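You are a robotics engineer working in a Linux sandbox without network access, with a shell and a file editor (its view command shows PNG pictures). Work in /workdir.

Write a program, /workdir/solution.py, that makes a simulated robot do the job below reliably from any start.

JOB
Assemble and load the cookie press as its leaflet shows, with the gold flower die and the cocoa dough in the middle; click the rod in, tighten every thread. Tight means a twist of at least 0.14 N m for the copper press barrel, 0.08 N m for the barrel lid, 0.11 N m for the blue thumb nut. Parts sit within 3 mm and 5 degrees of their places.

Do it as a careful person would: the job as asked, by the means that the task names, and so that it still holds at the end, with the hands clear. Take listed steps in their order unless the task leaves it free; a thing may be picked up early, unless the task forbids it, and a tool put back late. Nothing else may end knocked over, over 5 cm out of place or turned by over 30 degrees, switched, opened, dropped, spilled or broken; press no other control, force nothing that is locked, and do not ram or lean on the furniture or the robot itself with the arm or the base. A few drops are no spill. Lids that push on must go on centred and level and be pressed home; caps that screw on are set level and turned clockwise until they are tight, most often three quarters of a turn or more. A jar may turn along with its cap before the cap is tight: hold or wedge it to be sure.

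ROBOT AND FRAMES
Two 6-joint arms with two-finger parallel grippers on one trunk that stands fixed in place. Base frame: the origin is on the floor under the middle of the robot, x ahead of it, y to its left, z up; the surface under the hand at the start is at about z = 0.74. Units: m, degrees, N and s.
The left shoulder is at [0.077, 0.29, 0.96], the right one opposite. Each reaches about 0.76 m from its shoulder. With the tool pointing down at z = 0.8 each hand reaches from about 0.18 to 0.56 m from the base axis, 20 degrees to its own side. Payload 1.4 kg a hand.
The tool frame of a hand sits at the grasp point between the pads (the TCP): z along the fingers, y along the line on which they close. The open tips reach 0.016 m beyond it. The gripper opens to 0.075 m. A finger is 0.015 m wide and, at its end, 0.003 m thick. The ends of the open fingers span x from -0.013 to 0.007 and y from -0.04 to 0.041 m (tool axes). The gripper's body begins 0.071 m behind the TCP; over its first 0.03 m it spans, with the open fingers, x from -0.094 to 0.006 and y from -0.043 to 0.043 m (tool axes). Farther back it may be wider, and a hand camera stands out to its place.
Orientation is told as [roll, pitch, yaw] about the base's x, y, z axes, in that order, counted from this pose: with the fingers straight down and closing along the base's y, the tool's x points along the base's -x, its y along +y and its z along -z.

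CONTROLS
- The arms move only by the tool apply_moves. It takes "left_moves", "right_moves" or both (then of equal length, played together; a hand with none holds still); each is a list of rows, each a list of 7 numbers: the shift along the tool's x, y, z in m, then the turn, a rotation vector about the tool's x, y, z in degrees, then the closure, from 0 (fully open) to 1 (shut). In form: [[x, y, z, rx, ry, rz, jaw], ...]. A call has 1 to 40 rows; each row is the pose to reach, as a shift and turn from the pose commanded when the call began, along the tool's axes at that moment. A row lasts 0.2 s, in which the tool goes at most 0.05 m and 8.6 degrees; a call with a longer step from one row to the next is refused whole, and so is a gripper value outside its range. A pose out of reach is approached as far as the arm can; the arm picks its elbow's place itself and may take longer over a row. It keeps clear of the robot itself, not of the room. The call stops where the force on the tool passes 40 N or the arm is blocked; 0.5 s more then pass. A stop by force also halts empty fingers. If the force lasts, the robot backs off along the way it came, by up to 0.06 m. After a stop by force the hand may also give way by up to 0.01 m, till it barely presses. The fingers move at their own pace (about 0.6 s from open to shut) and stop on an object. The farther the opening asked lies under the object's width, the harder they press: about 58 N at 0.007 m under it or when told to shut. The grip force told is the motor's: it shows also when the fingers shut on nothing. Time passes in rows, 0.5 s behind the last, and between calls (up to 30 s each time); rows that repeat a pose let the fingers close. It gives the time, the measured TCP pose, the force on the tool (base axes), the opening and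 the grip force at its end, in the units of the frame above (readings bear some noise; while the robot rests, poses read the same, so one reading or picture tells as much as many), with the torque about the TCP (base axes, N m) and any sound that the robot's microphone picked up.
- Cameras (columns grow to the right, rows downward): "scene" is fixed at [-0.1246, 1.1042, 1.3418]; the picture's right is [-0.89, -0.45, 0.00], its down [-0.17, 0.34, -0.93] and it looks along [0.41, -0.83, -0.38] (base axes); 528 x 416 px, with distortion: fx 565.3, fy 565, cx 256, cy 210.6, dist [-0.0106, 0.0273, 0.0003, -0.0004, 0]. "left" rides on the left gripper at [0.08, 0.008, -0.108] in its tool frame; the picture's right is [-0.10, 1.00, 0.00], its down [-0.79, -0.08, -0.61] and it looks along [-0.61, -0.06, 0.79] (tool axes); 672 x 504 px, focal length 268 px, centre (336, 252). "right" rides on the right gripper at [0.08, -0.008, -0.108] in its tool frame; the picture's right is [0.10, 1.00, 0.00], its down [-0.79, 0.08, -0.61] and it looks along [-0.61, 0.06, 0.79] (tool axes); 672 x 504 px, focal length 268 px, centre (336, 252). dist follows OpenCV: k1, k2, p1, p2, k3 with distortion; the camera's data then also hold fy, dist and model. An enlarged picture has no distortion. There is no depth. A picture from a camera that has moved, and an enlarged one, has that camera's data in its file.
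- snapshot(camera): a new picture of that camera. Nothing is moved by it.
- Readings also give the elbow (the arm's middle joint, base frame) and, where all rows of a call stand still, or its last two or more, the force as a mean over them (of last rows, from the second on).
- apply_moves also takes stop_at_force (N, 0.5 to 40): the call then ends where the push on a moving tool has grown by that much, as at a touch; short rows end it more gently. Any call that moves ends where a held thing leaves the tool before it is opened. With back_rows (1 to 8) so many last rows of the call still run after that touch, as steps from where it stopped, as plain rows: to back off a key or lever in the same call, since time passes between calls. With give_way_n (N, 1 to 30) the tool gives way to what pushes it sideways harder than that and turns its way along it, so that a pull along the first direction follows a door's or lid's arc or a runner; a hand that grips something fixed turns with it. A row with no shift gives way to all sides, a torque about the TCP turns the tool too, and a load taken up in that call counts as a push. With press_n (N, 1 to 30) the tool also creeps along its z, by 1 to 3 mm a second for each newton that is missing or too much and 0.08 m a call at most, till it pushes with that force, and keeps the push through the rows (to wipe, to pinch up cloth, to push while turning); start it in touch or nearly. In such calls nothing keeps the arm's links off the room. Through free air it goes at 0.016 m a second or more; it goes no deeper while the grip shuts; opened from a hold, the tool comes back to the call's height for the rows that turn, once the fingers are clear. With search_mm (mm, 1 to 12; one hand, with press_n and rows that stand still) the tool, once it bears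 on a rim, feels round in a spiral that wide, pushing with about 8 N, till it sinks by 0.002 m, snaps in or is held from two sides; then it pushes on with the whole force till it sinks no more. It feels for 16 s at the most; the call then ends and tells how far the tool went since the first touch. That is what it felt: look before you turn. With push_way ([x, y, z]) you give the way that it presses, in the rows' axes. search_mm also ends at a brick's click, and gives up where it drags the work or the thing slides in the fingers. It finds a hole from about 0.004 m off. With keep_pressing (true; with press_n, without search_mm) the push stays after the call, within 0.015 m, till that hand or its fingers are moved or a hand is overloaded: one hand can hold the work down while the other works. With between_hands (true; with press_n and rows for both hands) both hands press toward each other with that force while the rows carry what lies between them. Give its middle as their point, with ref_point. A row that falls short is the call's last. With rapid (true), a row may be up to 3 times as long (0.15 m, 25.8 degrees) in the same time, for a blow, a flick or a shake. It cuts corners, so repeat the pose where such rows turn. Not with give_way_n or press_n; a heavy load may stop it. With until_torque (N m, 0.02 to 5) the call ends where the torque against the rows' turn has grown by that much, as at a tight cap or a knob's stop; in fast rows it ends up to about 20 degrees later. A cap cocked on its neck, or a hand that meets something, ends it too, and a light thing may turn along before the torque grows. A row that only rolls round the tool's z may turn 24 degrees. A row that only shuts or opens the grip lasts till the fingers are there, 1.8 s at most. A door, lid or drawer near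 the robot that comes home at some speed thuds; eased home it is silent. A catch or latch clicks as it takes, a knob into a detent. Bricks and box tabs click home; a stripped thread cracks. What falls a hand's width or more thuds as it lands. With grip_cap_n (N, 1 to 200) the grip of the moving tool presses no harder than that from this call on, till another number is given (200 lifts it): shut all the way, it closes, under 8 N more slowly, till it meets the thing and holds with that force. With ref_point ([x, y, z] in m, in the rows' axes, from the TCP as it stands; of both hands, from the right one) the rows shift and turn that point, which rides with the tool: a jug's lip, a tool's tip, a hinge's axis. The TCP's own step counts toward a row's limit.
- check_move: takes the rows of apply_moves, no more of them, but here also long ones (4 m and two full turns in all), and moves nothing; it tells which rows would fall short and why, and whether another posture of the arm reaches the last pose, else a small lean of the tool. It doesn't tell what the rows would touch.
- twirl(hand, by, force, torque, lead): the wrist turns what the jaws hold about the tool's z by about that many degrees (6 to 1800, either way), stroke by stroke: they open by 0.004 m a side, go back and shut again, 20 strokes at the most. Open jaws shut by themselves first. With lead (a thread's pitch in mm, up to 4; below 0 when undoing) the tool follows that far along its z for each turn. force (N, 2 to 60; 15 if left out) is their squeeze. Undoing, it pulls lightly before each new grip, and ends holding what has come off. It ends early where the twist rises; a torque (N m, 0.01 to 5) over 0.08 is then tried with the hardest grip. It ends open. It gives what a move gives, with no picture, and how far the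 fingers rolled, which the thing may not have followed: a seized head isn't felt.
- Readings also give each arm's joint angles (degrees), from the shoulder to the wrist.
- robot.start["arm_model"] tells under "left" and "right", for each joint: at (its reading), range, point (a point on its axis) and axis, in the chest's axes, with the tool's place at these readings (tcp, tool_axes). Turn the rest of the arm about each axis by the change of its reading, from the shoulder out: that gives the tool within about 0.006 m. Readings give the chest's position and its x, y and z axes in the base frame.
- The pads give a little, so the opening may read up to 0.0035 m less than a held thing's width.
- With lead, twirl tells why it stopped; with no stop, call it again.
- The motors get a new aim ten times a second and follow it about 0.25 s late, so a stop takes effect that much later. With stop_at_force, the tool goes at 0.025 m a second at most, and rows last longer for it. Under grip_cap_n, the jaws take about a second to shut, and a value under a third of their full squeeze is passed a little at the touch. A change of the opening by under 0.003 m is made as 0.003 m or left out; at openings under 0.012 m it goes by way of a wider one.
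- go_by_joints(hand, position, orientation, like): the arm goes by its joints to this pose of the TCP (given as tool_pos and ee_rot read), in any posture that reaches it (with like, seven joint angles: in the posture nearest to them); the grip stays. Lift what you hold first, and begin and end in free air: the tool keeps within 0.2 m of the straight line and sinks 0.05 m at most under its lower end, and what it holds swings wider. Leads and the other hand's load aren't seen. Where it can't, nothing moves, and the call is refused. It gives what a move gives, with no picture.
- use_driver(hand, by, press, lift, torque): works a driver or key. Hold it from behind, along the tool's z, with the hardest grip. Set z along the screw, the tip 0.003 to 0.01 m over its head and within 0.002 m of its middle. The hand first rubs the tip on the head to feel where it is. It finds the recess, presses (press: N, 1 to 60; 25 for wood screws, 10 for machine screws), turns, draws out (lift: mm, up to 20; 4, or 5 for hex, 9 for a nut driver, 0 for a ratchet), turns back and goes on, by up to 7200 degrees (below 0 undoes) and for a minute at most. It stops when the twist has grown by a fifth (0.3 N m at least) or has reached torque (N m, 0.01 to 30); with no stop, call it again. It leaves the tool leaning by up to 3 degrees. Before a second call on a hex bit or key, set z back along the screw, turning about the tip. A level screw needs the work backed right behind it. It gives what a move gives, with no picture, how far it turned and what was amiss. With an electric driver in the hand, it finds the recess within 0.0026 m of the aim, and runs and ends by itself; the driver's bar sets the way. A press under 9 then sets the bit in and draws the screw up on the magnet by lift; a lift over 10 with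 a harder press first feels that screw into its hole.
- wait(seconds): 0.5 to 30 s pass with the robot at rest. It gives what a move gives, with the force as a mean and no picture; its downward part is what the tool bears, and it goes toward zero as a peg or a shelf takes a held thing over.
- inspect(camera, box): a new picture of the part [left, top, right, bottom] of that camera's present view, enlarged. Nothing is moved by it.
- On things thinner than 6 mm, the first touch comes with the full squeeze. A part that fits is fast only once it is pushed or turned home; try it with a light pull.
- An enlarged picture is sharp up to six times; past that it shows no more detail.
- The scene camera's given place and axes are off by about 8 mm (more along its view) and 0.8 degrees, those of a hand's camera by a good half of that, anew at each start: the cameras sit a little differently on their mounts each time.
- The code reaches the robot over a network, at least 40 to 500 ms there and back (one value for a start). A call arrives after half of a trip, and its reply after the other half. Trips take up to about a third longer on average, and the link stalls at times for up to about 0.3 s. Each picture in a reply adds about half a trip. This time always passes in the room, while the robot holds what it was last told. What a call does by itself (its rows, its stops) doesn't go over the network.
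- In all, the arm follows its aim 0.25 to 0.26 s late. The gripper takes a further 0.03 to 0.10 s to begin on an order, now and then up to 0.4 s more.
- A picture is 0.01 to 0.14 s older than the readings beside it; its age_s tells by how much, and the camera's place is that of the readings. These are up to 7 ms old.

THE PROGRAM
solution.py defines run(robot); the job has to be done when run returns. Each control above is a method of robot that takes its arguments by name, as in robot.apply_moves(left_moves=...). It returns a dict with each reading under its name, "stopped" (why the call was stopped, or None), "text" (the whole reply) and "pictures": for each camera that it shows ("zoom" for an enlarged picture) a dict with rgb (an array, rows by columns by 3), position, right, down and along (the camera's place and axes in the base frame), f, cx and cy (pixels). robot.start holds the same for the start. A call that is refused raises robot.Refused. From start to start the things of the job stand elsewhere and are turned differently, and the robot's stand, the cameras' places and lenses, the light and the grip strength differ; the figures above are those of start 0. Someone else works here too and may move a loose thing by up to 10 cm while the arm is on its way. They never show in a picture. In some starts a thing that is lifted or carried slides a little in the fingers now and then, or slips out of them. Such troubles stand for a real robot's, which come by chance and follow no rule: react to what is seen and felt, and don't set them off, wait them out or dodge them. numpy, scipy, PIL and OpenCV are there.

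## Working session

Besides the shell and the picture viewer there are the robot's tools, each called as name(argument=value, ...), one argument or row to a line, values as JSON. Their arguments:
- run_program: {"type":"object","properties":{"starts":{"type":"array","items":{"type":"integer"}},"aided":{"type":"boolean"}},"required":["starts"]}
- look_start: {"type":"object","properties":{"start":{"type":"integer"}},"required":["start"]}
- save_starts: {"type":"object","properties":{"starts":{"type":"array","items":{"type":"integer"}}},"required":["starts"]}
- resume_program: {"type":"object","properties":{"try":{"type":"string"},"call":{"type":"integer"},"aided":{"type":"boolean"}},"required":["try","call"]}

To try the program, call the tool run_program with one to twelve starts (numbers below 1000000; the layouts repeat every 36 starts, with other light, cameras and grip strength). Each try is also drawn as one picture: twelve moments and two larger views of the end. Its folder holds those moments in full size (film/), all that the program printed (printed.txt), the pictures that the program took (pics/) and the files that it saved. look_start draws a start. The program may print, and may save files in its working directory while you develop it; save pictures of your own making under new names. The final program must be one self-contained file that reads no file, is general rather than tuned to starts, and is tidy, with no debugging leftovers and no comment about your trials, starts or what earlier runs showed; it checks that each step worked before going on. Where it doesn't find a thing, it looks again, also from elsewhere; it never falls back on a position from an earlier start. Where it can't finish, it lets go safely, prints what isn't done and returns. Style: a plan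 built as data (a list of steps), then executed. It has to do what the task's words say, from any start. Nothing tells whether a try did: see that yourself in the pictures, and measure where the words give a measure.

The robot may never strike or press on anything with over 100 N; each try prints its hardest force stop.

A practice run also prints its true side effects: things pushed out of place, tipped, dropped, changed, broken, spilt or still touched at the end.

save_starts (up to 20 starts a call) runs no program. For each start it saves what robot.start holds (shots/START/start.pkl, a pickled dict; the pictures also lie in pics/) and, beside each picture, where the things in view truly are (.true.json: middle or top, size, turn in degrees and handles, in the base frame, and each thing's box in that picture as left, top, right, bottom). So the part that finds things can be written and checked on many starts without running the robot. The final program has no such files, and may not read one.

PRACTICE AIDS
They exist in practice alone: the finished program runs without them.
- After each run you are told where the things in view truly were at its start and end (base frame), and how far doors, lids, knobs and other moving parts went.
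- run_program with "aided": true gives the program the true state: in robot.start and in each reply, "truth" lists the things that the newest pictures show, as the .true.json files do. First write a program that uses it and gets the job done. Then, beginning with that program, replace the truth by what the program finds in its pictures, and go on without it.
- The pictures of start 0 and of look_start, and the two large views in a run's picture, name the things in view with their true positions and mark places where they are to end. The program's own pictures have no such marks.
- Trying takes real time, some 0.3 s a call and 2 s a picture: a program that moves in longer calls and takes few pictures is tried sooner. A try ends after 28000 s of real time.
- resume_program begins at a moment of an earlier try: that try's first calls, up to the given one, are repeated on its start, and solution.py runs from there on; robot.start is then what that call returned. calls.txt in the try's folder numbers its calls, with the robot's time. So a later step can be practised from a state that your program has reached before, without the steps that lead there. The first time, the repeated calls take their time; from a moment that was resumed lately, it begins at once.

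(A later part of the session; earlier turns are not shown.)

```bash
cd /workdir && cat src/arm.py && cat exp/dev.py && cat t61.py t62.py
```

```text
TABLE = 0.74
FINGER = np.array([(6.5, 0, 15.7), (-4.6, 0, 15.8), (-16.9, 0, 2.2), (-34.6, 0, -24.9), (6.45, 2.5, 15.25), (7.6, 6.6, -13.2),
                   (9.3, 20, -49.7), (6.1, 1.7, 15.8), (7, 0, -50), (-50, 0, -50), (-4.6, 2.5, 15.3), (-45, 18, -50)])
PALM = Block([(x, y, z) for x in (-94, 9) for y in (-50, 50) for z in (-62, -125)])
FINGER_BALLS = np.array([(5, 1.5, 14.5, 1.5), (-3, 1.5, 14.5, 1.5), (4.5, 2, 7, 2.5), (-9, 2, 7, 2), (4, 2.5, -2, 3),
                         (-17, 2, -2, 2.5), (4, 3.5, -15, 4), (-12, 3.5, -15, 4), (-27, 3, -15, 4), (1, 7, -32, 7),
                         (-22, 7, -32, 7), (-44, 5, -32, 6), (-3, 11, -52, 11), (-35, 11, -52, 11), (-62, 8, -48, 9),
                         (-92, 8, -58, 9)]) / 1000
HAND_BALLS = np.array([(x, y, -86, 15) for x in (-9, -44, -79) for y in (-28, 0, 28)]
                      + [(-44, 0, -122, 32), (-44, 0, -160, 34), (15, 0, -118, 14), (50, 0, -122, 14),
                         (88, 0, -121, 24)]) / 1000
FRICTION = np.radians([0.2, 0.8, 0.5, 0.2, 0.22, 0.22])
SCATTER = np.radians([0.06, 0.17, 0.3, 0.13, 0.05, 0.1])
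SLACK = np.radians([0.12, 0, 0, 0, 0.2, 0.4])
STIFFNESS = np.array([80, 80, 80, 10, 10, 10])
FULL_GRIP = 200
ROW = 0.048, 8.4


class Trouble(Exception):
    """A step did not go as it should."""


class Lost(Trouble):
    """A thing is not where it should be."""

    def __init__(self, thing, where):
        super().__init__(f"the {thing.name} is not {where}")
        self.thing = thing


class Arm:
    """One arm with its camera. Joint angles q and poses are true ones: the readings plus the offsets found."""

    def __init__(self, robot, side):
        start = robot.start
        self.robot, self.side = robot, side
        self.sign = 1 if side == "left" else -1
        self.chain = self.told = Chain(start["arm_model"][side], pose(start["chest position"], np.array(start["chest axes"]).T))
        self.base = self.chain.points[0] * [1, 1, 0]
        self.offsets, self.errors, self.heard = np.zeros(6), np.zeros(14), ""
        self.note(start)
        along, right = unit([-0.6095, -0.06 * self.sign, 0.7905]), unit([-0.098 * self.sign, 0.9952, 0])
        self.told_mount = camera_pose({"position": [0.0798, 0.008 * self.sign, -0.1077], "right": right,
                                       "down": np.cross(along, right), "along": along})
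        self.mount = self.seen_mount = self.told_mount
        self.aim, self.adrift = self.reading, False
        self.friction, self.sag, self.way = FRICTION.copy(), np.zeros(6), np.zeros(6)
        self.doubt = np.array([np.diag([0.004, 0.25 * friction]) ** 2 for friction in FRICTION])
        self.jaw, self.held, self.strained, self.anchored = 0.0, None, False, False
        self.fingers = [Block(FINGER * [1, s, 1]) for s in (-1, 1)]

    def note(self, reply):
        told = {key[len(self.side) + 1:]: value for key, value in reply.items() if key.startswith(self.side + "_")}
        self.reading = self.told.solve(pose(told["tool_pos"], hand_axes(*told["ee_rot"][::-1])))[0]
        self.width, self.squeeze = told["width"], told["grasp_force"]
        self.force, self.torque = np.array(told.get("mean force", told["ft_force"])), np.array(told["torque"])
        self.stopped = reply["stopped"] or ("out of reach" if self.side + " hand out of reach" in reply["text"] else None)
        self.heard += " ".join(line for line in reply["text"].splitlines() if "heard" in line)

    @property
    def q(self):
        return self.reading + self.offsets

    @property
    def tool(self):
        return self.chain.forward(self.q)

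    def hand_solids(self):
        tool = self.tool
        return [(finger, tool @ pose([0, s * self.width / 2, 0])) for finger, s in zip(self.fingers, (-1, 1))] + [(PALM, tool)]

    def balls(self, q, width=None):
        """Centres [..., n, 3] and radii of balls that cover the hand, wrist and arm."""
        links = self.chain.links(q)
        tool = links[..., 5, :, :] @ self.chain.tool
        half = np.array([0, (max(self.width, 0.0751 * (1 - self.jaw)) if width is None else width) / 2, 0, 0])
        hand = np.vstack([FINGER_BALLS + half, (FINGER_BALLS + half) * [1, -1, 1, 1], HAND_BALLS])
        centres = [np.einsum("...ij,nj->...ni", tool[..., :3, :3], hand[:, :3]) + tool[..., None, :3, 3]]
        p = self.chain.points
        on_links = [(1, p[1:2] + np.outer([0.5, 0.75, 1], p[2] - p[1])), (2, p[2:3] + np.outer([0.25, 0.5, 0.75, 1], p[3] - p[2])),
                    (3, np.array([p[4] + 0.02 * unit(p[4] - self.chain.wrist)]))]
        for link, points in on_links:
            T = links[..., link, :, :]
            centres.append(np.einsum("...ij,nj->...ni", T[..., :3, :3], points) + T[..., None, :3, 3])
        return np.concatenate(centres, -2), np.r_[hand[:, 3], np.full(8, 0.042)]

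    def send(self, aims, **options):
        """Play commanded joint angles as rows."""
        aims = np.clip(aims, self.told.low, self.told.high)
        for _ in range(3):
            tools = self.chain.forward(np.vstack([self.aim, aims]))
            counts = [int(max(np.divide(gap(a, b), ROW)) / (3 if options.get("rapid") else 1)) + 1 for a, b in zip(tools, tools[1:])]
            aims = np.vstack([np.linspace(a, b, n + 1)[1:] for a, b, n in zip(np.vstack([self.aim, aims]), aims, counts)])
        for part in np.split(aims, range(40, len(aims), 40)):
            steps = inv(self.chain.forward(self.aim)) @ self.chain.forward(part)
            rows = np.c_[steps[:, :3, 3], np.degrees(rotvec(steps[:, :3, :3])), np.full(len(part), self.jaw)]
            self.note(self.robot.apply_moves(**{self.side + "_moves": rows.tolist()}, **options))
            self.aim = part[-1]
            if self.stopped or "press_n" in options or "give_way_n" in options:
                self.lose_aim()
                break

    def lose_aim(self):
        self.aim, self.adrift, self.way = self.reading + self.sag, True, np.zeros(6)
        self.doubt[:, 0, 0] += 1e-4

    def regain_aim(self):
        if self.adrift:
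            T = self.told.forward(self.reading)
            self.note(self.robot.go_by_joints(hand=self.side, position=T[:3, 3].tolist(), orientation=rpy(T[:3, :3]).tolist()))
            self.aim, self.adrift, self.sag, self.way = self.told.solve(T)[0], False, np.zeros(6), np.zeros(6)

    def follow(self, path, speed, steady=False, learn=True, push=0.0, **options):
        """Move along joint angles at a speed in m a row, leading each joint by its friction and by a downward push in N."""
        path = np.vstack([self.q, path])
        tools = self.chain.forward(path)
        shift = np.linalg.norm(np.diff(tools[:, :3, 3], axis=0), axis=1)
        turn = np.linalg.norm(rotvec(np.swapaxes(tools[:-1, :3, :3], 1, 2) @ tools[1:, :3, :3]), axis=1)
        turn = np.maximum(turn, np.abs(np.diff(path, axis=0)).max(1))
        rows = np.r_[0, np.cumsum(np.maximum(shift / speed, turn / min(0.4 if options.get("rapid") else 0.14 if steady else 0.1, 5 * speed)) + 1e-9)]
        count = int(rows[-1] * (1 if steady else 1.5)) + (1 if steady else 2)
        share = np.arange(count + 1) / count
        share = share if steady else share ** 2 * (3 - 2 * share)
        goals = np.stack([np.interp(share * rows[-1], rows, joint) for joint in path.T], 1)
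        aims, mark, way = [], goals[0], np.zeros(6)
        for goal in goals[1:]:
            moves = np.abs(goal - mark) > 5e-4
            way, mark = np.where(moves, np.sign(goal - mark), way), np.where(moves, goal, mark)
            aims.append(goal - self.offsets + self.sag + self.friction * way + (self.bearing(goal, (0, 0, 0), push) if push else 0))
        before, self.way, self.strained = self.reading, way, True
        self.send(np.array(aims), **options)
        self.doubt[:, 0, 0] += 1e-4 * shift.sum() + 1e-7
        if learn and not (self.stopped or options or push):
            surprise = np.clip(self.aim - self.reading - self.sag - self.friction * way, -0.02, 0.02)
            stuck = np.abs(self.reading - before) < 5e-4
            surprise = np.where(stuck, np.abs(goals[-1] - goals[0]).clip(0, 0.003) * way, surprise)
            self.learn(surprise, np.abs(mark - goals[0]) > 5e-4, 0.002 + 0.06 * speed)

    def learn(self, surprise, moved, noise):
        """A Kalman step for each joint's sag and friction, from how far it ended off its expected place."""
        effect = np.stack([moved, self.way * moved], 1)
        spread = np.einsum("jab,jb->ja", self.doubt, effect)
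        gain = spread / (np.sum(spread * effect, 1) + noise ** 2)[:, None]
        self.doubt -= gain[:, :, None] * spread[:, None]
        self.sag = np.clip(self.sag + gain[:, 0] * surprise, -0.04, 0.04)
        self.friction = np.clip(self.friction + gain[:, 1] * surprise, 0.3 * FRICTION, 2.5 * FRICTION)

    def line(self, goal, start=None):
        """Joint angles along the straight way to a pose."""
        start = self.tool if start is None else start
        shift, turn = gap(start, goal)
        count = int(max(shift / 0.004, turn / 2)) + 1
        path, room = self.chain.solve(np.array([between(start, goal, (k + 1) / count) for k in range(count)]))
        if room[-1] < -0.02:
            raise Trouble(f"the {self.side} arm cannot reach there")
        return path

    def slide(self, goal, within=None, point=(0, 0, 0), speed=0.008, rise=0.45):
        """Go straight to a pose; with within, correct until a point of the tool is that near, its height counting by rise."""

        def miss(q):
            tool = self.chain.forward(q)
            return np.r_[(apply(goal, point) - apply(tool, point)) * [1, 1, rise], 0.04 * rotvec(goal[:3, :3] @ tool[:3, :3].T)]

        if gap(self.tool, goal)[0] > 0.004 or gap(self.tool, goal)[1] > 1.5:
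            self.follow(self.line(goal), speed)
            self.expect_free()
        for attempt in range(8 if within else 0):
            if np.linalg.norm(miss(self.q)) < within * (1 + attempt / 6):
                break
            if attempt > 1 and np.linalg.norm(miss(self.q)) > 0.012:
                raise Trouble(f"the {self.side} hand does not get to its place")
            self.nudge(miss)

    def nudge(self, miss):
        """Correct a small miss, a function of the joint angles, with the joints that do it with the least scatter."""
        now = miss(self.q)
        J = np.array([(now - miss(self.q + 1e-4 * joint)) / 1e-4 for joint in np.eye(6)]).T
        choices = []
        for used in np.array(list(np.ndindex((2,) * 6))[1:]):
            step = np.linalg.lstsq(J * used, now, rcond=1e-6)[0] * used
            choices.append((np.sum((J @ step - now) ** 2) + np.sum((J * SCATTER * used) ** 2), step))
        self.follow([self.q + min(choices, key=lambda choice: choice[0])[1]], 0.01, steady=True)
        self.expect_free()

    def bearing(self, q, point, force):
        """How far each joint has to be aimed beyond its place for a point of the tool to push down with a force."""
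        heights = apply(np.eye(4), [apply(T, point) for T in self.chain.forward(np.vstack([q, q + 1e-4 * np.eye(6)]))])[:, 2]
        return -force * (heights[1:] - heights[0]) / 1e-4 / STIFFNESS

    def flick(self, depth, lower):
        """Aim that far down and at once back, to a little lower than before; the hand follows a little over half of the way."""
        top = self.chain.forward(self.aim)
        self.send(self.chain.solve(np.array([shifted(top, -depth * UP), shifted(top, -lower * UP)]))[0], rapid=True)

    def expect_free(self):
        if self.stopped:
            raise Trouble(f"the {self.side} arm was stopped: {self.stopped}")

    def rest(self):
        """Take a fresh reading."""
        self.note(self.robot.wait(seconds=0.5))
        return self

    def relax(self):
        """Aim each joint at where it is, so that it rests in the middle of its friction."""
        if self.strained:
            self.way, self.strained = np.zeros(6), False
            self.send(np.array([self.reading + self.sag]))

    def open_on_the_way(self, opening):
        self.jaw = float(np.clip(1 - opening / 0.0751, 0, 1))

    def set_jaw(self, opening, force=None):
        """Open to a width, or shut (opening 0) with a force."""
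        self.relax()
        self.jaw = float(np.clip(1 - opening / 0.0751, 0, 1))
        self.doubt[:, 0, 0] += 1e-5
        self.send(np.array([self.aim] * 2), **({} if force is None else {"grip_cap_n": force}))

    def pinch(self, width):
        """Hold something brittle with a few newtons: close to its width, and a millimetre farther if that is hardly felt.

        The jaws go by whole millimetres, and squeeze hard if they end short of what was asked: so ask a little less."""
        aim = width + 0.0001
        for _ in range(2):
            self.set_jaw(width + 0.006, FULL_GRIP)
            aim = self.width - math.floor((self.width - aim + 0.001) * 1000) / 1000
            self.jaw = 1 - (aim + 0.00035) / 0.0751
            self.send(np.array([self.aim]))
            if self.squeeze + self.rest().squeeze > 1.8:
                return
            aim -= 0.0005

    def picture(self, points=None):
        """A new picture, enlarged round the points if any are given; T is the camera's pose."""
        box = None
        if points is not None:
            seen = apply(inv(self.tool @ self.mount), points)
            pixels = 267.6 * seen[:, :2] / np.maximum(seen[:, 2:], 0.02) + [336, 252]
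            low, high = np.clip(pixels.min(0), 0, [672, 504]), np.clip(pixels.max(0), 0, [672, 504])
            size = np.array([4, 3]) * int(np.clip(np.max((high - low) / [4, 3]) + 1, 28, 168))
            corner = np.clip((low + high - size) / 2, 0, [672, 504] - size).astype(int)
            box = [*corner.tolist(), *(corner + size).tolist()] if size[0] < 600 else None
        if box:
            data = self.robot.inspect(camera=self.side, box=box)["pictures"]["zoom"]
        else:
            data = self.robot.snapshot(camera=self.side)["pictures"][self.side]
        return self.adopt(data)

    def adopt(self, data):
        self.reading = self.told.solve(camera_pose(data) @ inv(self.told_mount))[0]
        picture = Picture(data)
        picture.arm, picture.reading = self, self.reading
        self.place(picture)
        picture.hand = [(shape, inv(picture.T) @ T) for shape, T in self.hand_solids()]
        return picture

    def place(self, picture):
        picture.T, picture.maps = self.chain.forward(picture.reading + self.offsets) @ self.mount, {}

    def corrected(self, errors):
        """Joint offsets, kinematics and camera mount for errors of the joints (6), the stand (5) and the camera's aim (3)."""
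        foot = pose(self.told.points[0])
        stand = foot @ pose(errors[6:9], rot([*errors[9:11], 0])) @ inv(foot)
        chain = self.told.moved(stand)
        chain.low, chain.high = chain.low + errors[:6], chain.high + errors[:6]
        return errors[:6], chain, pose(axes=rot(errors[11:])) @ self.seen_mount

    def find_mount(self, picture):
        """Place the camera on the hand by the edges of the open fingers."""
        body = []
        for s in (-1, 1):
            v = FINGER * [1, s, 1] + [0, s * self.width * 500, 0]
            lines = [(0.9 * v[a] + 0.1 * v[b], 0.1 * v[a] + 0.9 * v[b]) for a, b in ((0, 1), (1, 2), (2, 3), (4, 5), (5, 6))]
            body.append((Lines(v, lines + [(v[7] - [0, 0.4, 0], v[7] + [0, 0.4, 0])]), np.eye(4)))
        guess = inv(self.told_mount)
        fit = locate(picture, body, guess, pose(axes=guess[:3, :3]), [0.005] * 3 + [0.008] * 3)
        if fit is None or fit.support < 0.5:
            return False
        self.mount = self.seen_mount = inv(fit.T)
        return True


def camera_pose(data):
    u, _, v = np.linalg.svd(np.array([data["right"], data["down"], data["along"]]).T)
    return pose(data["position"], u @ v)


import pickle, time, base64, zlib, os
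np.set_printoptions(precision=2, suppress=True, linewidth=200)
class Logged:
    def __init__(self, robot):
        self._r = robot; self.Refused = robot.Refused; self.start = robot.start
        self._f = open('log.pkl', 'wb'); self.n = 0; self.t = 0; self.truth = robot.start.get('truth')
        self._put('start', {}, robot.start)
    def _put(self, name, kw, r):
        r = dict(r); r['pictures'] = {k: {a: b for a, b in v.items() if a != 'rgb'} for k, v in (r.get('pictures') or {}).items()}
        pickle.dump((self.n, name, kw, r), self._f); self._f.flush()
    def note(self, tag, data):
        pickle.dump((self.n, 'note', tag, data), self._f); self._f.flush()
    def __getattr__(self, name):
        f = getattr(self._r, name)
        def call(**kw):
            t0 = time.time(); r = f(**kw); r['real'] = time.time() - t0; self.n += 1; self.t = r.get('t', self.t); self._put(name, kw, r); [say('  HEARD', l) for l in r['text'].splitlines() if 'heard' in l]; r['stopped'] and say('  STOPPED', r['stopped']); self.truth = r.get('truth', self.truth); return r
        return call
def say(*a):
    with open('trace.txt', 'a') as f: _print('[%d]' % LOG.n, *a, file=f)
_print = print
def print(*a): say('!!', *a); _print('[%d]' % LOG.n, *a)
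NAMES = {'cookie press foot': 'foot', 'flower die': 'die', 'star die': 'other die', 'ribbon die': 'other die', 'honey dough round': 'honey',
         'cocoa dough round': 'cocoa', 'press piston': 'piston', 'press handle': 'handle', 'copper press barrel': 'barrel', 'piston rod': 'rod',
         'barrel lid': 'lid', 'blue thumb nut': 'nut', 'dough plate': 'plate', 'rod holder': 'rod holder', 'die holder': 'die holder'}
def true_things(truth):
    out = []; had = set()
    for t in truth:
        n = NAMES.get(t['name']); key = (t['name'], tuple(t['centre']))
        if not n or key in had: continue
        had.add(key)
        th = Thing(n); c = np.array(t['centre']); R = rot(UP * math.radians(t['yaw']))
        if n == 'barrel':
            R = R @ rot(UP * math.pi) @ rot([0, math.radians(88.5), 0]); th.T = pose([c[0], c[1], 0.7652] - 0.056 * R[:, 2], R)
        else:
            z = {'die': .76, 'other die': .76, 'honey': .7437, 'cocoa': .7437, 'rod': .748}.get(n, .74)
            th.T = pose([c[0], c[1], z], R @ rot(UP * math.pi / 2) if n == 'die holder' else R)
        out.append(th)
    return out
def tell_truth(*names):
    LOG.snapshot(camera='scene')
    for t in LOG.truth or []:
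        if NAMES.get(t['name']) in names: say('   true', NAMES[t['name']], t['centre'], 'yaw', t['yaw'], 'tilt', t.get('tilt'), t.get('foot_top_z'))
def draw(pic, solids, covers=(), img=None, col=(255, 0, 255)):
    img = pic.rgb.copy() if img is None else img
    o, P, t, g = visible_edges(pic, solids, covers, spacing=6)
    if len(o):
        for x, y in edge_pixels(pic, [T for _, T in solids], o, P, t)[0]: cv2.circle(img, (int(x * 16), int(y * 16)), 14, col, -1, cv2.LINE_AA, 4)
    return img
_find = World.find
def find(self, picture, thing, spread, *a, **kw):
    guess = kw.get('guess'); guess = self.pose_of(thing) if guess is None else guess
    fit = _find(self, picture, thing, spread, *a, **kw)
    if not hasattr(picture, 'n'): picture.n = LOG.n
    LOG.note('find', dict(n=picture.n, name=thing.name, C=picture.T, guess=guess, T=fit and fit.T, support=fit and fit.support, tool=picture.arm.tool, side=picture.arm.side, width=picture.arm.width, spread=spread))
    if fit and picture.zoom > 1.05:
        picture.drawn = draw(picture, thing.solids(inv(picture.T) @ fit.T), self.covers(picture, thing), getattr(picture, 'drawn', None), (0, 255, 0) if thing.grip is not None else (255, 0, 255))
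        cv2.imwrite('fit_%03d.jpg' % picture.n, picture.drawn[..., ::-1])
        if VERBOSE: say('  find', thing.name, 'sup %.2f seen %.0f' % (fit.support, fit.seen * 1000), 'shift', (thing.middle(fit.T) - thing.middle(guess)) * 1000, 'turn', np.degrees(rotvec(fit.T[:3, :3] @ guess[:3, :3].T)))
    return fit
World.find = find
VERBOSE = True
class Saver(pickle.Pickler):
    def persistent_id(self, o):
        if isinstance(o, Logged): return ('robot',)
        if isinstance(o, (Turned, Block, Part)) :
            for k, v in globals().items():
                if v is o: return ('global', k)
            for k, v in PARTS.items():
                if v is o: return ('part', k)
        if isinstance(o, Picture): return ('none',)
        if isinstance(o, type) and globals().get(o.__name__) is o and o.__module__ == World.__module__: return ('global', o.__name__)
class Loader(pickle.Unpickler):
    def persistent_load(self, p):
        return LOG if p[0] == 'robot' else None if p[0] == 'none' else PARTS[p[1]] if p[0] == 'part' else globals()[p[1]]
def save_state(job, tag):
    with open('state_%s.pkl' % tag, 'wb') as f: Saver(f, 2).dump((LOG.n, job))
    say('== state', tag, 't %.0f real %.0f s' % (LOG.t, time.time() - T0))
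def load_state():
    import io
    n, job = Loader(io.BytesIO(zlib.decompress(base64.b64decode(STATE)))).load(); LOG.n = n
    return job
def begin(robot):
    global LOG, T0
    LOG = Logged(robot); T0 = time.time()
    return LOG
_send = Arm.send
def send(self, aims, **options):
    before = self.reading, self.aim, self.adrift
    _send(self, aims, **options)
    LOG.note('send', dict(side=self.side, q0=before[0], aim0=before[1], adrift=before[2], aims=aims, q1=self.reading, options=options, force=self.force, torque=self.torque, held=self.held and self.held.name))
Arm.send = send

def traced(cls, name, show):
    f = getattr(cls, name)
    def g(self, *a, **kw):
        r = f(self, *a, **kw)
        say(' ', name, *show(self, r, *a, **kw)); return r
    setattr(cls, name, g)
traced(Hands, 'take', lambda s, r, thing, move: (thing.name, move.arm.side, 'cost %.1f lean %.0f' % (move.cost, tilt(move.start @ move.grasp @ pose(axes=FINGERS_DOWN))), 'w %.1f f %.1f' % (move.arm.width * 1000, move.arm.squeeze),
       'grip err', (inv(thing.grip) @ inv(move.grasp))[:3, 3] * 1000, np.degrees(rotvec((inv(thing.grip) @ inv(move.grasp))[:3, :3]))))
traced(Hands, 'lower', lambda s, r, arm, start, end, step: ('from %.1f to %.1f reached %.1f' % tuple((z - TABLE) * 1000 for z in (start[2, 3], end[2, 3], s.world.pose_of(arm.held)[2, 3])), 'off', (arm.held.T - end)[:2, 3] * 1000, 'tilt %.1f' % tilt(arm.held.T), 'F', arm.force))
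traced(Hands, 'twist', lambda s, r, arm, thing, grip, angles, push, limit: (thing.name, 'asked %.0f screwed %.0f' % (angles[-1], thing.screwed), 'result', r, 'tq', arm.torque, 'F', arm.force, 'w %.1f' % (arm.width * 1000)))
traced(Hands, 'sight', lambda s, r, arm: (arm.held.name, 'shift', r * 1000, 'at', (s.world.pose_of(arm.held) - s.world.pressed[0].T)[:3, 3] * 1000))
traced(Job, 'prod', lambda s, r, die: (r,))
traced(Job, 'caught', lambda s, r, arm: (r,))
traced(Job, 'in_place', lambda s, r, thing, arm=None: (thing.name, r, (inv(s.foot.T) @ thing.T)[:3, 3] * 1000, 'tilt %.1f' % tilt(inv(s.foot.T) @ thing.T)))
traced(Planner, 'choose_site', lambda s, r: (r[0].side, s.site, [t.name for t in r[1]]))
traced(Job, 'read_square', lambda s, r, arm, rod: ('yaw %.1f' % (azimuth(rod.T[:3, 0]) % 90),))
traced(Job, 'level', lambda s, r, arm, thing: (thing.name, '%.1f' % (r * 1000), 'tilt %.1f' % tilt(thing.T)))
traced(Arm, 'flick', lambda s, r, depth, lower: ('aim z %.1f' % ((apply(s.chain.forward(s.aim + s.offsets), PALM_POINT)[2] - TABLE - 0.215) * 1000),))
def dev_run(robot, first=0, last=len(PLAN)):
    import traceback
    robot = begin(robot)
    job = load_state() if STATE else Job(robot)
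    for count, (action, name) in list(enumerate(PLAN))[first:last]:
        try:
            say('== step', count, action, name)
            job.do(action, name)
            save_state(job, '%02d' % (count + 1))
        except (Trouble, robot.Refused):
            say(traceback.format_exc())
            job.give_up()
            print('Not done from', action, name)
            return job
        except Exception:
            print(traceback.format_exc()[-900:])
            return job
    print('done t %.0f real %.0f' % (LOG.t, time.time() - T0))
    return job
from dv import *
def ring(x,y,r):
    a=np.radians(np.arange(0,361,30)); p=np.c_[x+r*np.cos(a),y+r*np.sin(a),np.full(13,1.9)]
    return list(zip(p,p[1:]))
HOLES=Lines(DIE.corners*1000, ring(0,0,2.95)+[l for a in np.radians(range(0,360,60)) for l in ring(10.4*math.cos(a),10.4*math.sin(a),3.5)])
ims=[]
for s in range(23,31):
    run=f'runs/073_start{s}'; L=loadlog(run); F=picfiles(run,L)
    job=loadstate(run+'/state_03.pkl'); die=job.world.pressed[1]; rel=inv(job.foot.T)@die.T
    print(s,'die rel foot (base axes)',(die.T-job.foot.T)[:3,3]*1000)
    finds=[x[3] for x in L if x[1]=='note' and x[2]=='find']
    for k,d in enumerate(finds):
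        if d['name']=='press' and finds[k-1]['name']=='barrel':
            b=finds[k-1]; p=loadpic(F[d['n']]); back=inv(d['C'])
            g=pose(d['guess'][:3,3]+0.017*UP)
            covers=[(BARREL,back@b['T'])]
            t0=time.time()
            fits=[locate(p,[(HOLES,np.eye(4))],back@T,back@pose(g[:3,3]),[.0015,.0015,.0006,.001,.001,.2],covers,1) for T in spun(g,range(0,60,15))]
            f=max(filter(None,fits),key=lambda f:f.merit,default=None)
            if not f: print('  none'); continue
            T=d['C']@f.T
            print('  ',d['n'],'press %.2f'%d['support'],(d['T']-d['guess'])[:3,3]*1000,'holes %.2f %.0f'%(f.support,f.seen*1000),(T-g)[:3,3]*1000,'yaw %.1f'%(azimuth(T[:3,0])%60),'barrel-die',(b['T']-T)[:3,3]*1000,'%.2fs'%(time.time()-t0))
from dv import *
for run in sorted(glob.glob('runs/067*')+glob.glob('runs/07[0-3]*')):
    try: L=loadlog(run)
    except Exception as e: continue
    finds=[x[3] for x in L if x[1]=='note' and x[2]=='find' and x[3]['name']=='rod']
    ks=[k for k,d in enumerate(finds) if abs(d['spread'][1]-0.0006)<1e-9]
    if not ks: continue
    F=picfiles(run,L); true=finds[ks[0]-1]['T']; first_=finds[ks[0]]
    turn=pose(axes=rot(UP*angle_about(UP,first_['guess'][:3,0],true[:3,0])))
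    for k in ks[:3]:
        d=finds[k]; p=loadpic(F[d['n']]); back=inv(d['C']); rod=Thing('rod')
        covers=[(Block(FINGER*[1,s,1]),back@d['tool']@pose([0,s*d['width']/2,0])) for s in (-1,1)]
        out=[]
        for dz in (0,7,14,21,28,35,42):
            g=d['guess']@turn@pose(-dz/1000*UP)
            f=locate(p,rod.body,back@g,back@pose(rod.middle(g),d['tool'][:3,:3]),IN_HAND*[1,1,1,1,1,10],covers,3 if dz==0 else 2)
            out.append('%.2f/%3.0f@%3.0f'%(f.merit,f.seen*1000,-(inv(d['guess'])@d['C']@f.T)[2,3]*1000) if f else '--')
        print(run[5:].replace('start',''),d['n'],'was %.2f'%d['support'],' '.join(out))
```

```bash
cd /workdir && cat src/edges.py && cat sub.py
```

```text
class Picture:
    """One picture with its pinhole data. Points are given in the camera's frame."""

    def __init__(self, data):
        self.rgb = np.asarray(data["rgb"])[..., :3]
        self.f, self.centre = data["f"], np.array([data["cx"], data["cy"]]) - 0.5
        self.size = np.array(self.rgb.shape[1::-1])
        self.zoom = self.f / 267.6
        self.maps = {}

    @functools.lru_cache(maxsize=2)
    def smooth(self):
        return cv2.GaussianBlur(self.rgb.astype(np.float32), (0, 0), 0.8)

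    @functools.lru_cache(maxsize=2)
    def edge_ways(self):
        """Each pixel's edge as a vector at twice its angle, near 1 long where it stands out from the grain."""
        gx, gy = (cv2.Sobel(self.smooth(), cv2.CV_32F, dx, 1 - dx, scale=1 / 8) for dx in (1, 0))
        xx, yy, xy = (cv2.transform(a * b, np.ones((1, 3))) for a, b in ((gx, gx), (gy, gy), (gx, gy)))
        self.grain = max(math.sqrt(np.median((xx + yy)[::3, ::3])), 0.9)
        return np.dstack([xx - yy, 2 * xy]) / (xx + yy + (3 * self.grain + 1.5) ** 2)[..., None]

    def project(self, points):
        return self.f * points[..., :2] / np.maximum(points[..., 2:], 1e-3) + self.centre

    def rays(self, pixels):
        flat = (np.asarray(pixels, float) - self.centre) / self.f
        return np.concatenate([flat, np.ones(flat.shape[:-1] + (1,))], -1)

    def shows(self, pixels, margin=3):
        return np.all((pixels >= margin) & (pixels < self.size - margin - 1), -1)

    def hides(self, pixels):
        """Which pixels show the camera's own hand."""
        mask = np.zeros(self.rgb.shape[:2], np.uint8)
        for shape, T in self.hand:
            cv2.fillConvexPoly(mask, cv2.convexHull(np.int32(self.project(apply(T, shape.corners)))), 1)
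        return self.sample(cv2.dilate(mask, np.ones((9, 9), np.uint8)), pixels) > 0

    def sample(self, image, pixels):
        pixels = pixels.astype(np.float32)
        return cv2.remap(image, pixels[..., 0], pixels[..., 1], cv2.INTER_LINEAR, borderMode=cv2.BORDER_REPLICATE)

    def contrast(self, pixels, normals, reach):
        """Strength of the colour change along each normal, in half-pixel steps out to +-reach."""
        steps = np.arange(-2 * reach - 2, 2 * reach + 3) / 2
        colour = self.sample(self.smooth(), pixels[:, None] + steps[None, :, None] * normals[:, None])
        return steps[2:-2], np.linalg.norm(colour[:, 4:] - colour[:, :-4], axis=-1) / 2


class Turned:
    """A solid of revolution about z. The section runs anticlockwise in (r, z), in mm.

    rings and walls name the corners and the sides of the section that show as edges; soft rings show in outline only."""

    def __init__(self, section, rings, walls, soft=()):
        self.section = np.array(section, float) / 1000
        self.rings, self.walls, self.soft = list(rings) + list(soft), walls, soft
        self.radius, self.height = self.section.max(0)
        hull = spatial.ConvexHull(np.vstack([self.section, self.section * [-1, 1]]))
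        self.faces = hull.equations[hull.equations[:, 0] > -1e-9]
        self.corners = np.array([(r * math.cos(a), r * math.sin(a), z) for r, z in hull.points[hull.vertices] if r > 0
                                 for a in np.arange(10) * math.pi / 5])

    def distance(self, points):
        flat = np.stack([np.hypot(points[..., 0], points[..., 1]), points[..., 2]], -1)
        return (flat @ self.faces[:, :2].T + self.faces[:, 2]).max(-1)

    def outline(self, eye, spacing):
        points, tangents, groups = [], [], []
        for i in self.rings:
            r, z = self.section[i]
            count = max(16, int(2 * math.pi * r / spacing))
            a = np.arange(count) * 2 * math.pi / count
            if i in self.soft:
                out = eye[0] * np.cos(a) + eye[1] * np.sin(a) - r
                facing = [dz * out - dr * (eye[2] - z) for dr, dz in np.diff(self.section[i - 1:i + 2], axis=0)]
                a = a[facing[0] * facing[1] < 0]
            points.append(np.stack([r * np.cos(a), r * np.sin(a), np.full(len(a), z)], 1))
            tangents.append(np.stack([-np.sin(a), np.cos(a), np.zeros(len(a))], 1))
            groups.append(np.full(len(a), i))
        for i in self.walls:
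            (r0, z0), (r1, z1) = self.section[i], self.section[i + 1]
            cosine = (r0 + (r1 - r0) / (z1 - z0) * (eye[2] - z0)) / max(np.hypot(eye[0], eye[1]), 1e-6)
            if abs(cosine) < 1:
                count = max(2, int(math.hypot(r1 - r0, z1 - z0) / spacing))
                for a in math.atan2(eye[1], eye[0]) + np.array([1, -1]) * math.acos(cosine):
                    p0, p1 = (np.array([r * math.cos(a), r * math.sin(a), z]) for r, z in ((r0, z0), (r1, z1)))
                    points.append(p0 + (np.arange(count)[:, None] + 0.5) / count * (p1 - p0))
                    tangents.append(np.tile(unit(p1 - p0), (count, 1)))
                    groups.append(np.full(count, 100 + i))
        return np.concatenate(points), np.concatenate(tangents), np.concatenate(groups)

    def hides(self, points, eye):
        """Which points the solid hides from the eye."""
        way = unit(eye - points)
        far = np.linalg.norm(eye - points, axis=1)
        a0 = np.sum(way[:, :2] ** 2, 1)
        b0 = np.sum(way[:, :2] * points[:, :2], 1)
        c0 = np.sum(points[:, :2] ** 2, 1)
        hidden = np.zeros(len(points), bool)
        with np.errstate(all="ignore"):
            for (r0, z0), (r1, z1) in zip(self.section, np.roll(self.section, -1, 0)):
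                if abs(z1 - z0) < 1e-6:
                    t = (z0 - points[:, 2]) / way[:, 2]
                    r = np.sqrt(a0 * t * t + 2 * b0 * t + c0)
                    hidden |= (t > 6e-4) & (t < far) & (r > min(r0, r1)) & (r < max(r0, r1))
                    continue
                slope = (r1 - r0) / (z1 - z0)
                r, dr = r0 + slope * (points[:, 2] - z0), slope * way[:, 2]
                a, b, c = a0 - dr * dr, b0 - r * dr, c0 - r * r
                root = np.sqrt(b * b - a * c)
                for t in ((-b - root) / a, (-b + root) / a):
                    z = points[:, 2] + t * way[:, 2]
                    hidden |= (t > 6e-4) & (t < far) & (z > min(z0, z1)) & (z < max(z0, z1))
        return hidden


class Block:
    """The convex hull of some corners, with the straight lines on it that show as edges, in mm."""

    def __init__(self, corners, lines=()):
        self.corners = np.array(corners, float) / 1000
        self.faces = np.unique(spatial.ConvexHull(self.corners).equations.round(9), axis=0)
        self.lines = np.array(lines, float).reshape(-1, 2, 3) / 1000
        self.radius = np.linalg.norm(self.corners[:, :2], axis=1).max()
        self.height = self.corners[:, 2].max()

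    def distance(self, points):
        return (points @ self.faces[:, :3].T + self.faces[:, 3]).max(-1)

    def outline(self, eye, spacing):
        points, tangents = [np.zeros((0, 3))], [np.zeros((0, 3))]
        for a, b in self.lines:
            count = max(1, int(np.linalg.norm(b - a) / spacing))
            points.append(a + (np.arange(count)[:, None] + 0.5) / count * (b - a))
            tangents.append(np.tile(unit(b - a), (count, 1)))
        points = np.concatenate(points)
        return points, np.concatenate(tangents), np.zeros(len(points), int)

    def hides(self, points, eye):
        with np.errstate(all="ignore"):
            rate = unit(eye - points) @ self.faces[:, :3].T
            t = -(points @ self.faces[:, :3].T + self.faces[:, 3]) / rate
        enter = np.where(rate < 0, t, 0).max(1)
        leave = np.where(rate > 0, t, np.inf).min(1)
        return (leave > np.maximum(enter, 0) + 6e-4) & (enter < np.linalg.norm(eye - points, axis=1))


class Lines(Block):
    """Edges that hide nothing."""

    def hides(self, points, eye):
        return np.zeros(len(points), bool)


def prism(plan, bottom, top, marks=(), uprights=False, floor=True):
    """An upright block over a convex plan; marks are further outlines on its top."""
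    loops = [np.c_[loop, np.full(len(loop), z)] for loop, z in [(plan, bottom), (plan, top)] + [(m, top) for m in marks]]
    lines = [pair for loop in loops[0 if floor else 1:] for pair in zip(loop, np.roll(loop, -1, 0))]
    return Block(np.vstack(loops[:2]), lines + (list(zip(loops[0], loops[1])) if uprights else []))


def visible_edges(picture, solids, covers=(), spacing=5.0):
    """Edge points of (shape, pose) pairs that the picture shows: (owner, point, tangent, group)."""
    found = []
    for k, (shape, T) in enumerate(solids):
        points, tangents, groups = shape.outline(inv(T)[:3, 3], spacing * max(T[2, 3], 0.03) / picture.f)
        seen = apply(T, points)
        keep = np.flatnonzero(picture.shows(picture.project(seen)) & (seen[:, 2] > 0.02))
        for other, place in list(solids) + list(covers):
            back = inv(place)
            keep = keep[~other.hides(apply(back, seen[keep]), back[:3, 3])]
        found.append((np.full(len(keep), k), points[keep], tangents[keep], groups[keep]))
    return [np.concatenate(column) for column in zip(*found)]


def edge_pixels(picture, poses, owner, points, tangents):
    """Where edge points fall in the picture, and their normals there."""
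    T = np.asarray(poses)[owner]
    seen = np.einsum("nij,nj->ni", T[:, :3, :3], points) + T[:, :3, 3]
    pixels = picture.project(seen)
    along = picture.project(seen + 1e-4 * np.einsum("nij,nj->ni", T[:, :3, :3], tangents)) - pixels
    return pixels, unit(np.stack([along[:, 1], -along[:, 0] + 1e-12], 1))


def nearest_edges(picture, pixels, normals, reach):
    """Offset of the likeliest edge along each normal, and how sure it is (0 to 1)."""
    steps, strength = picture.contrast(pixels, normals, reach + 1)
    left, middle, right = strength[:, :-2], strength[:, 1:-1], strength[:, 2:]
    peak = (middle >= left) & (middle > right)
    merit = np.where(peak, middle / (middle + 12) * np.exp(-0.5 * (steps[1:-1] / (0.7 * reach)) ** 2), 0)
    best = merit.argmax(1)
    rows = np.arange(len(best))
    l, m, r = left[rows, best], middle[rows, best], right[rows, best]
    offset = steps[1:-1][best] + 0.25 * (l - r) / np.minimum(l - 2 * m + r, -1e-6)
    sure = np.clip((m - 1.6 * picture.grain) / (2 * picture.grain + 3), 0, 1) * (merit[rows, best] > 0)
    offset = np.where(sure > 0, offset, 0)
    return offset, sure * picture.shows(pixels + offset[:, None] * normals)


class Fit:
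    """A pose found in a picture. support is the share of the expected edges that are there."""

    def __init__(self, T, support, seen, doubt):
        self.T, self.support, self.seen, self.doubt = T, support, seen, doubt
        self.merit = support - 0.006 * doubt


def best_of(fits):
    return max(filter(None, fits), key=lambda fit: fit.merit, default=None)


def likely_shifts(picture, solids, covers, frame, spread, count):
    """Shifts (in the frame's axes) at which the outline of the solids matches the picture best."""
    poses = [T for _, T in solids]
    owner, points, tangents, _ = visible_edges(picture, solids, covers, 3.0)
    if len(owner) < 12:
        return []
    few = np.linspace(0, len(owner) - 1, min(len(owner), 140)).astype(int)
    owner, points, tangents = owner[few], points[few], tangents[few]
    pixels, normals = edge_pixels(picture, poses, owner, points, tangents)
    ways = np.stack([normals[:, 0] ** 2 - normals[:, 1] ** 2, 2 * normals[:, 0] * normals[:, 1]], 1)
    seen = np.einsum("nij,nj->ni", np.array(poses)[owner, :3, :3], points) + np.array(poses)[owner, :3, 3]
    motion = np.stack([picture.project(seen + 1e-4 * axis * s) - pixels for axis, s in zip(frame[:3, :3].T, spread)], -1) / 1e-4
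    rates, axes = np.linalg.eigh(np.einsum("nik,nil->kl", motion, motion) / len(motion))
    rates = np.sqrt(np.maximum(rates, 1e-9))
    step = max(1.5, 3 * rates.max() / 16)
    grid = [np.linspace(-3, 3, 2 * n + 1) if n else np.zeros(1) for n in np.rint(3 * rates / step).astype(int)]
    tries = np.stack(np.meshgrid(*grid, indexing="ij"), -1).reshape(-1, 3)
    tries = tries[np.sum(tries ** 2, 1) <= 9.5]
    shifts = tries @ axes.T * spread
    field = cv2.GaussianBlur(picture.edge_ways(), (0, 0), 0.55 * step) * max(1.0, step / 3)
    at = picture.project(seen + (shifts @ frame[:3, :3].T)[:, None])
    score = np.einsum("tnk,nk->t", picture.sample(field, at), ways) / len(ways) - 0.005 * np.sum(tries ** 2, 1)
    best = []
    while len(best) < count and score.max() > -1:
        k = score.argmax()
        best.append((shifts[k], step))
        score[np.linalg.norm((tries - tries[k]) * rates, axis=1) < 2.5 * step] = -2
    return best


def locate(picture, body, guess, frame, spread, covers=(), count=3):
    """Fit a rigid body, a list of (shape, pose), to the picture's edges.

    guess is its likely pose; spread gives how far it may be off along and about the axes of frame."""
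    spread = np.asarray(spread, float)

    def placed(x):
        T = frame @ pose(x[:3], rot(x[3:])) @ inv(frame) @ guess
        return T, [(shape, T @ at) for shape, at in body]

    fits = []
    for shift, step in likely_shifts(picture, placed(np.zeros(6))[1], covers, frame, spread[:3], count):
        x = np.r_[shift, np.zeros(3)]
        reaches = [int(r) for r in np.rint(np.geomspace(max(2 * step, 2 + picture.zoom), 2, 7))] + [2, 2]
        for k, reach in enumerate(reaches):
            T, solids = placed(x)
            poses = [at for _, at in solids]
            if k in (0, 4):
                owner, points, tangents, _ = visible_edges(picture, solids, covers, 3.0)
            if len(owner) < 12:
                break
            pixels, normals = edge_pixels(picture, poses, owner, points, tangents)
            offset, sure = nearest_edges(picture, pixels, normals, reach)
            weight = sure / (1 + (offset / (0.3 * reach)) ** 2)
            seen = np.einsum("nij,nj->ni", np.array(poses)[owner, :3, :3], points) + np.array(poses)[owner, :3, 3]
            pull = np.c_[normals, -np.sum(normals * seen[:, :2], 1) / seen[:, 2]] * picture.f / seen[:, 2:]
            J = np.hstack([pull @ frame[:3, :3], np.cross(seen - apply(frame, x[:3]), pull) @ frame[:3, :3]])
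            noise = (0.2 * reach) ** 2 + (6e-5 * picture.f / seen[:, 2].mean()) ** 2
            weight = weight / noise * min(0.5, 60 / len(weight))
            H = J.T @ (weight[:, None] * J) + np.diag(spread ** -2)
            x = x + np.linalg.solve(H, J.T @ (weight * offset) - x / spread ** 2)
        else:
            near = math.hypot(0.85, 1.8e-4 * picture.f / seen[:, 2].mean())
            support = np.mean(sure * np.exp(-0.5 * (offset / near) ** 2))
            fits.append(Fit(placed(x)[0], support, 3.0 * len(owner) * seen[:, 2].mean() / picture.f, np.sum((x / spread) ** 2)))
    return best_of(fits)
def sub(f,a,b,n=1):
    s=open(f'/workdir/src/{f}.py').read(); assert s.count(a)==n,(f,a,s.count(a)); open(f'/workdir/src/{f}.py','w').write(s.replace(a,b))
```

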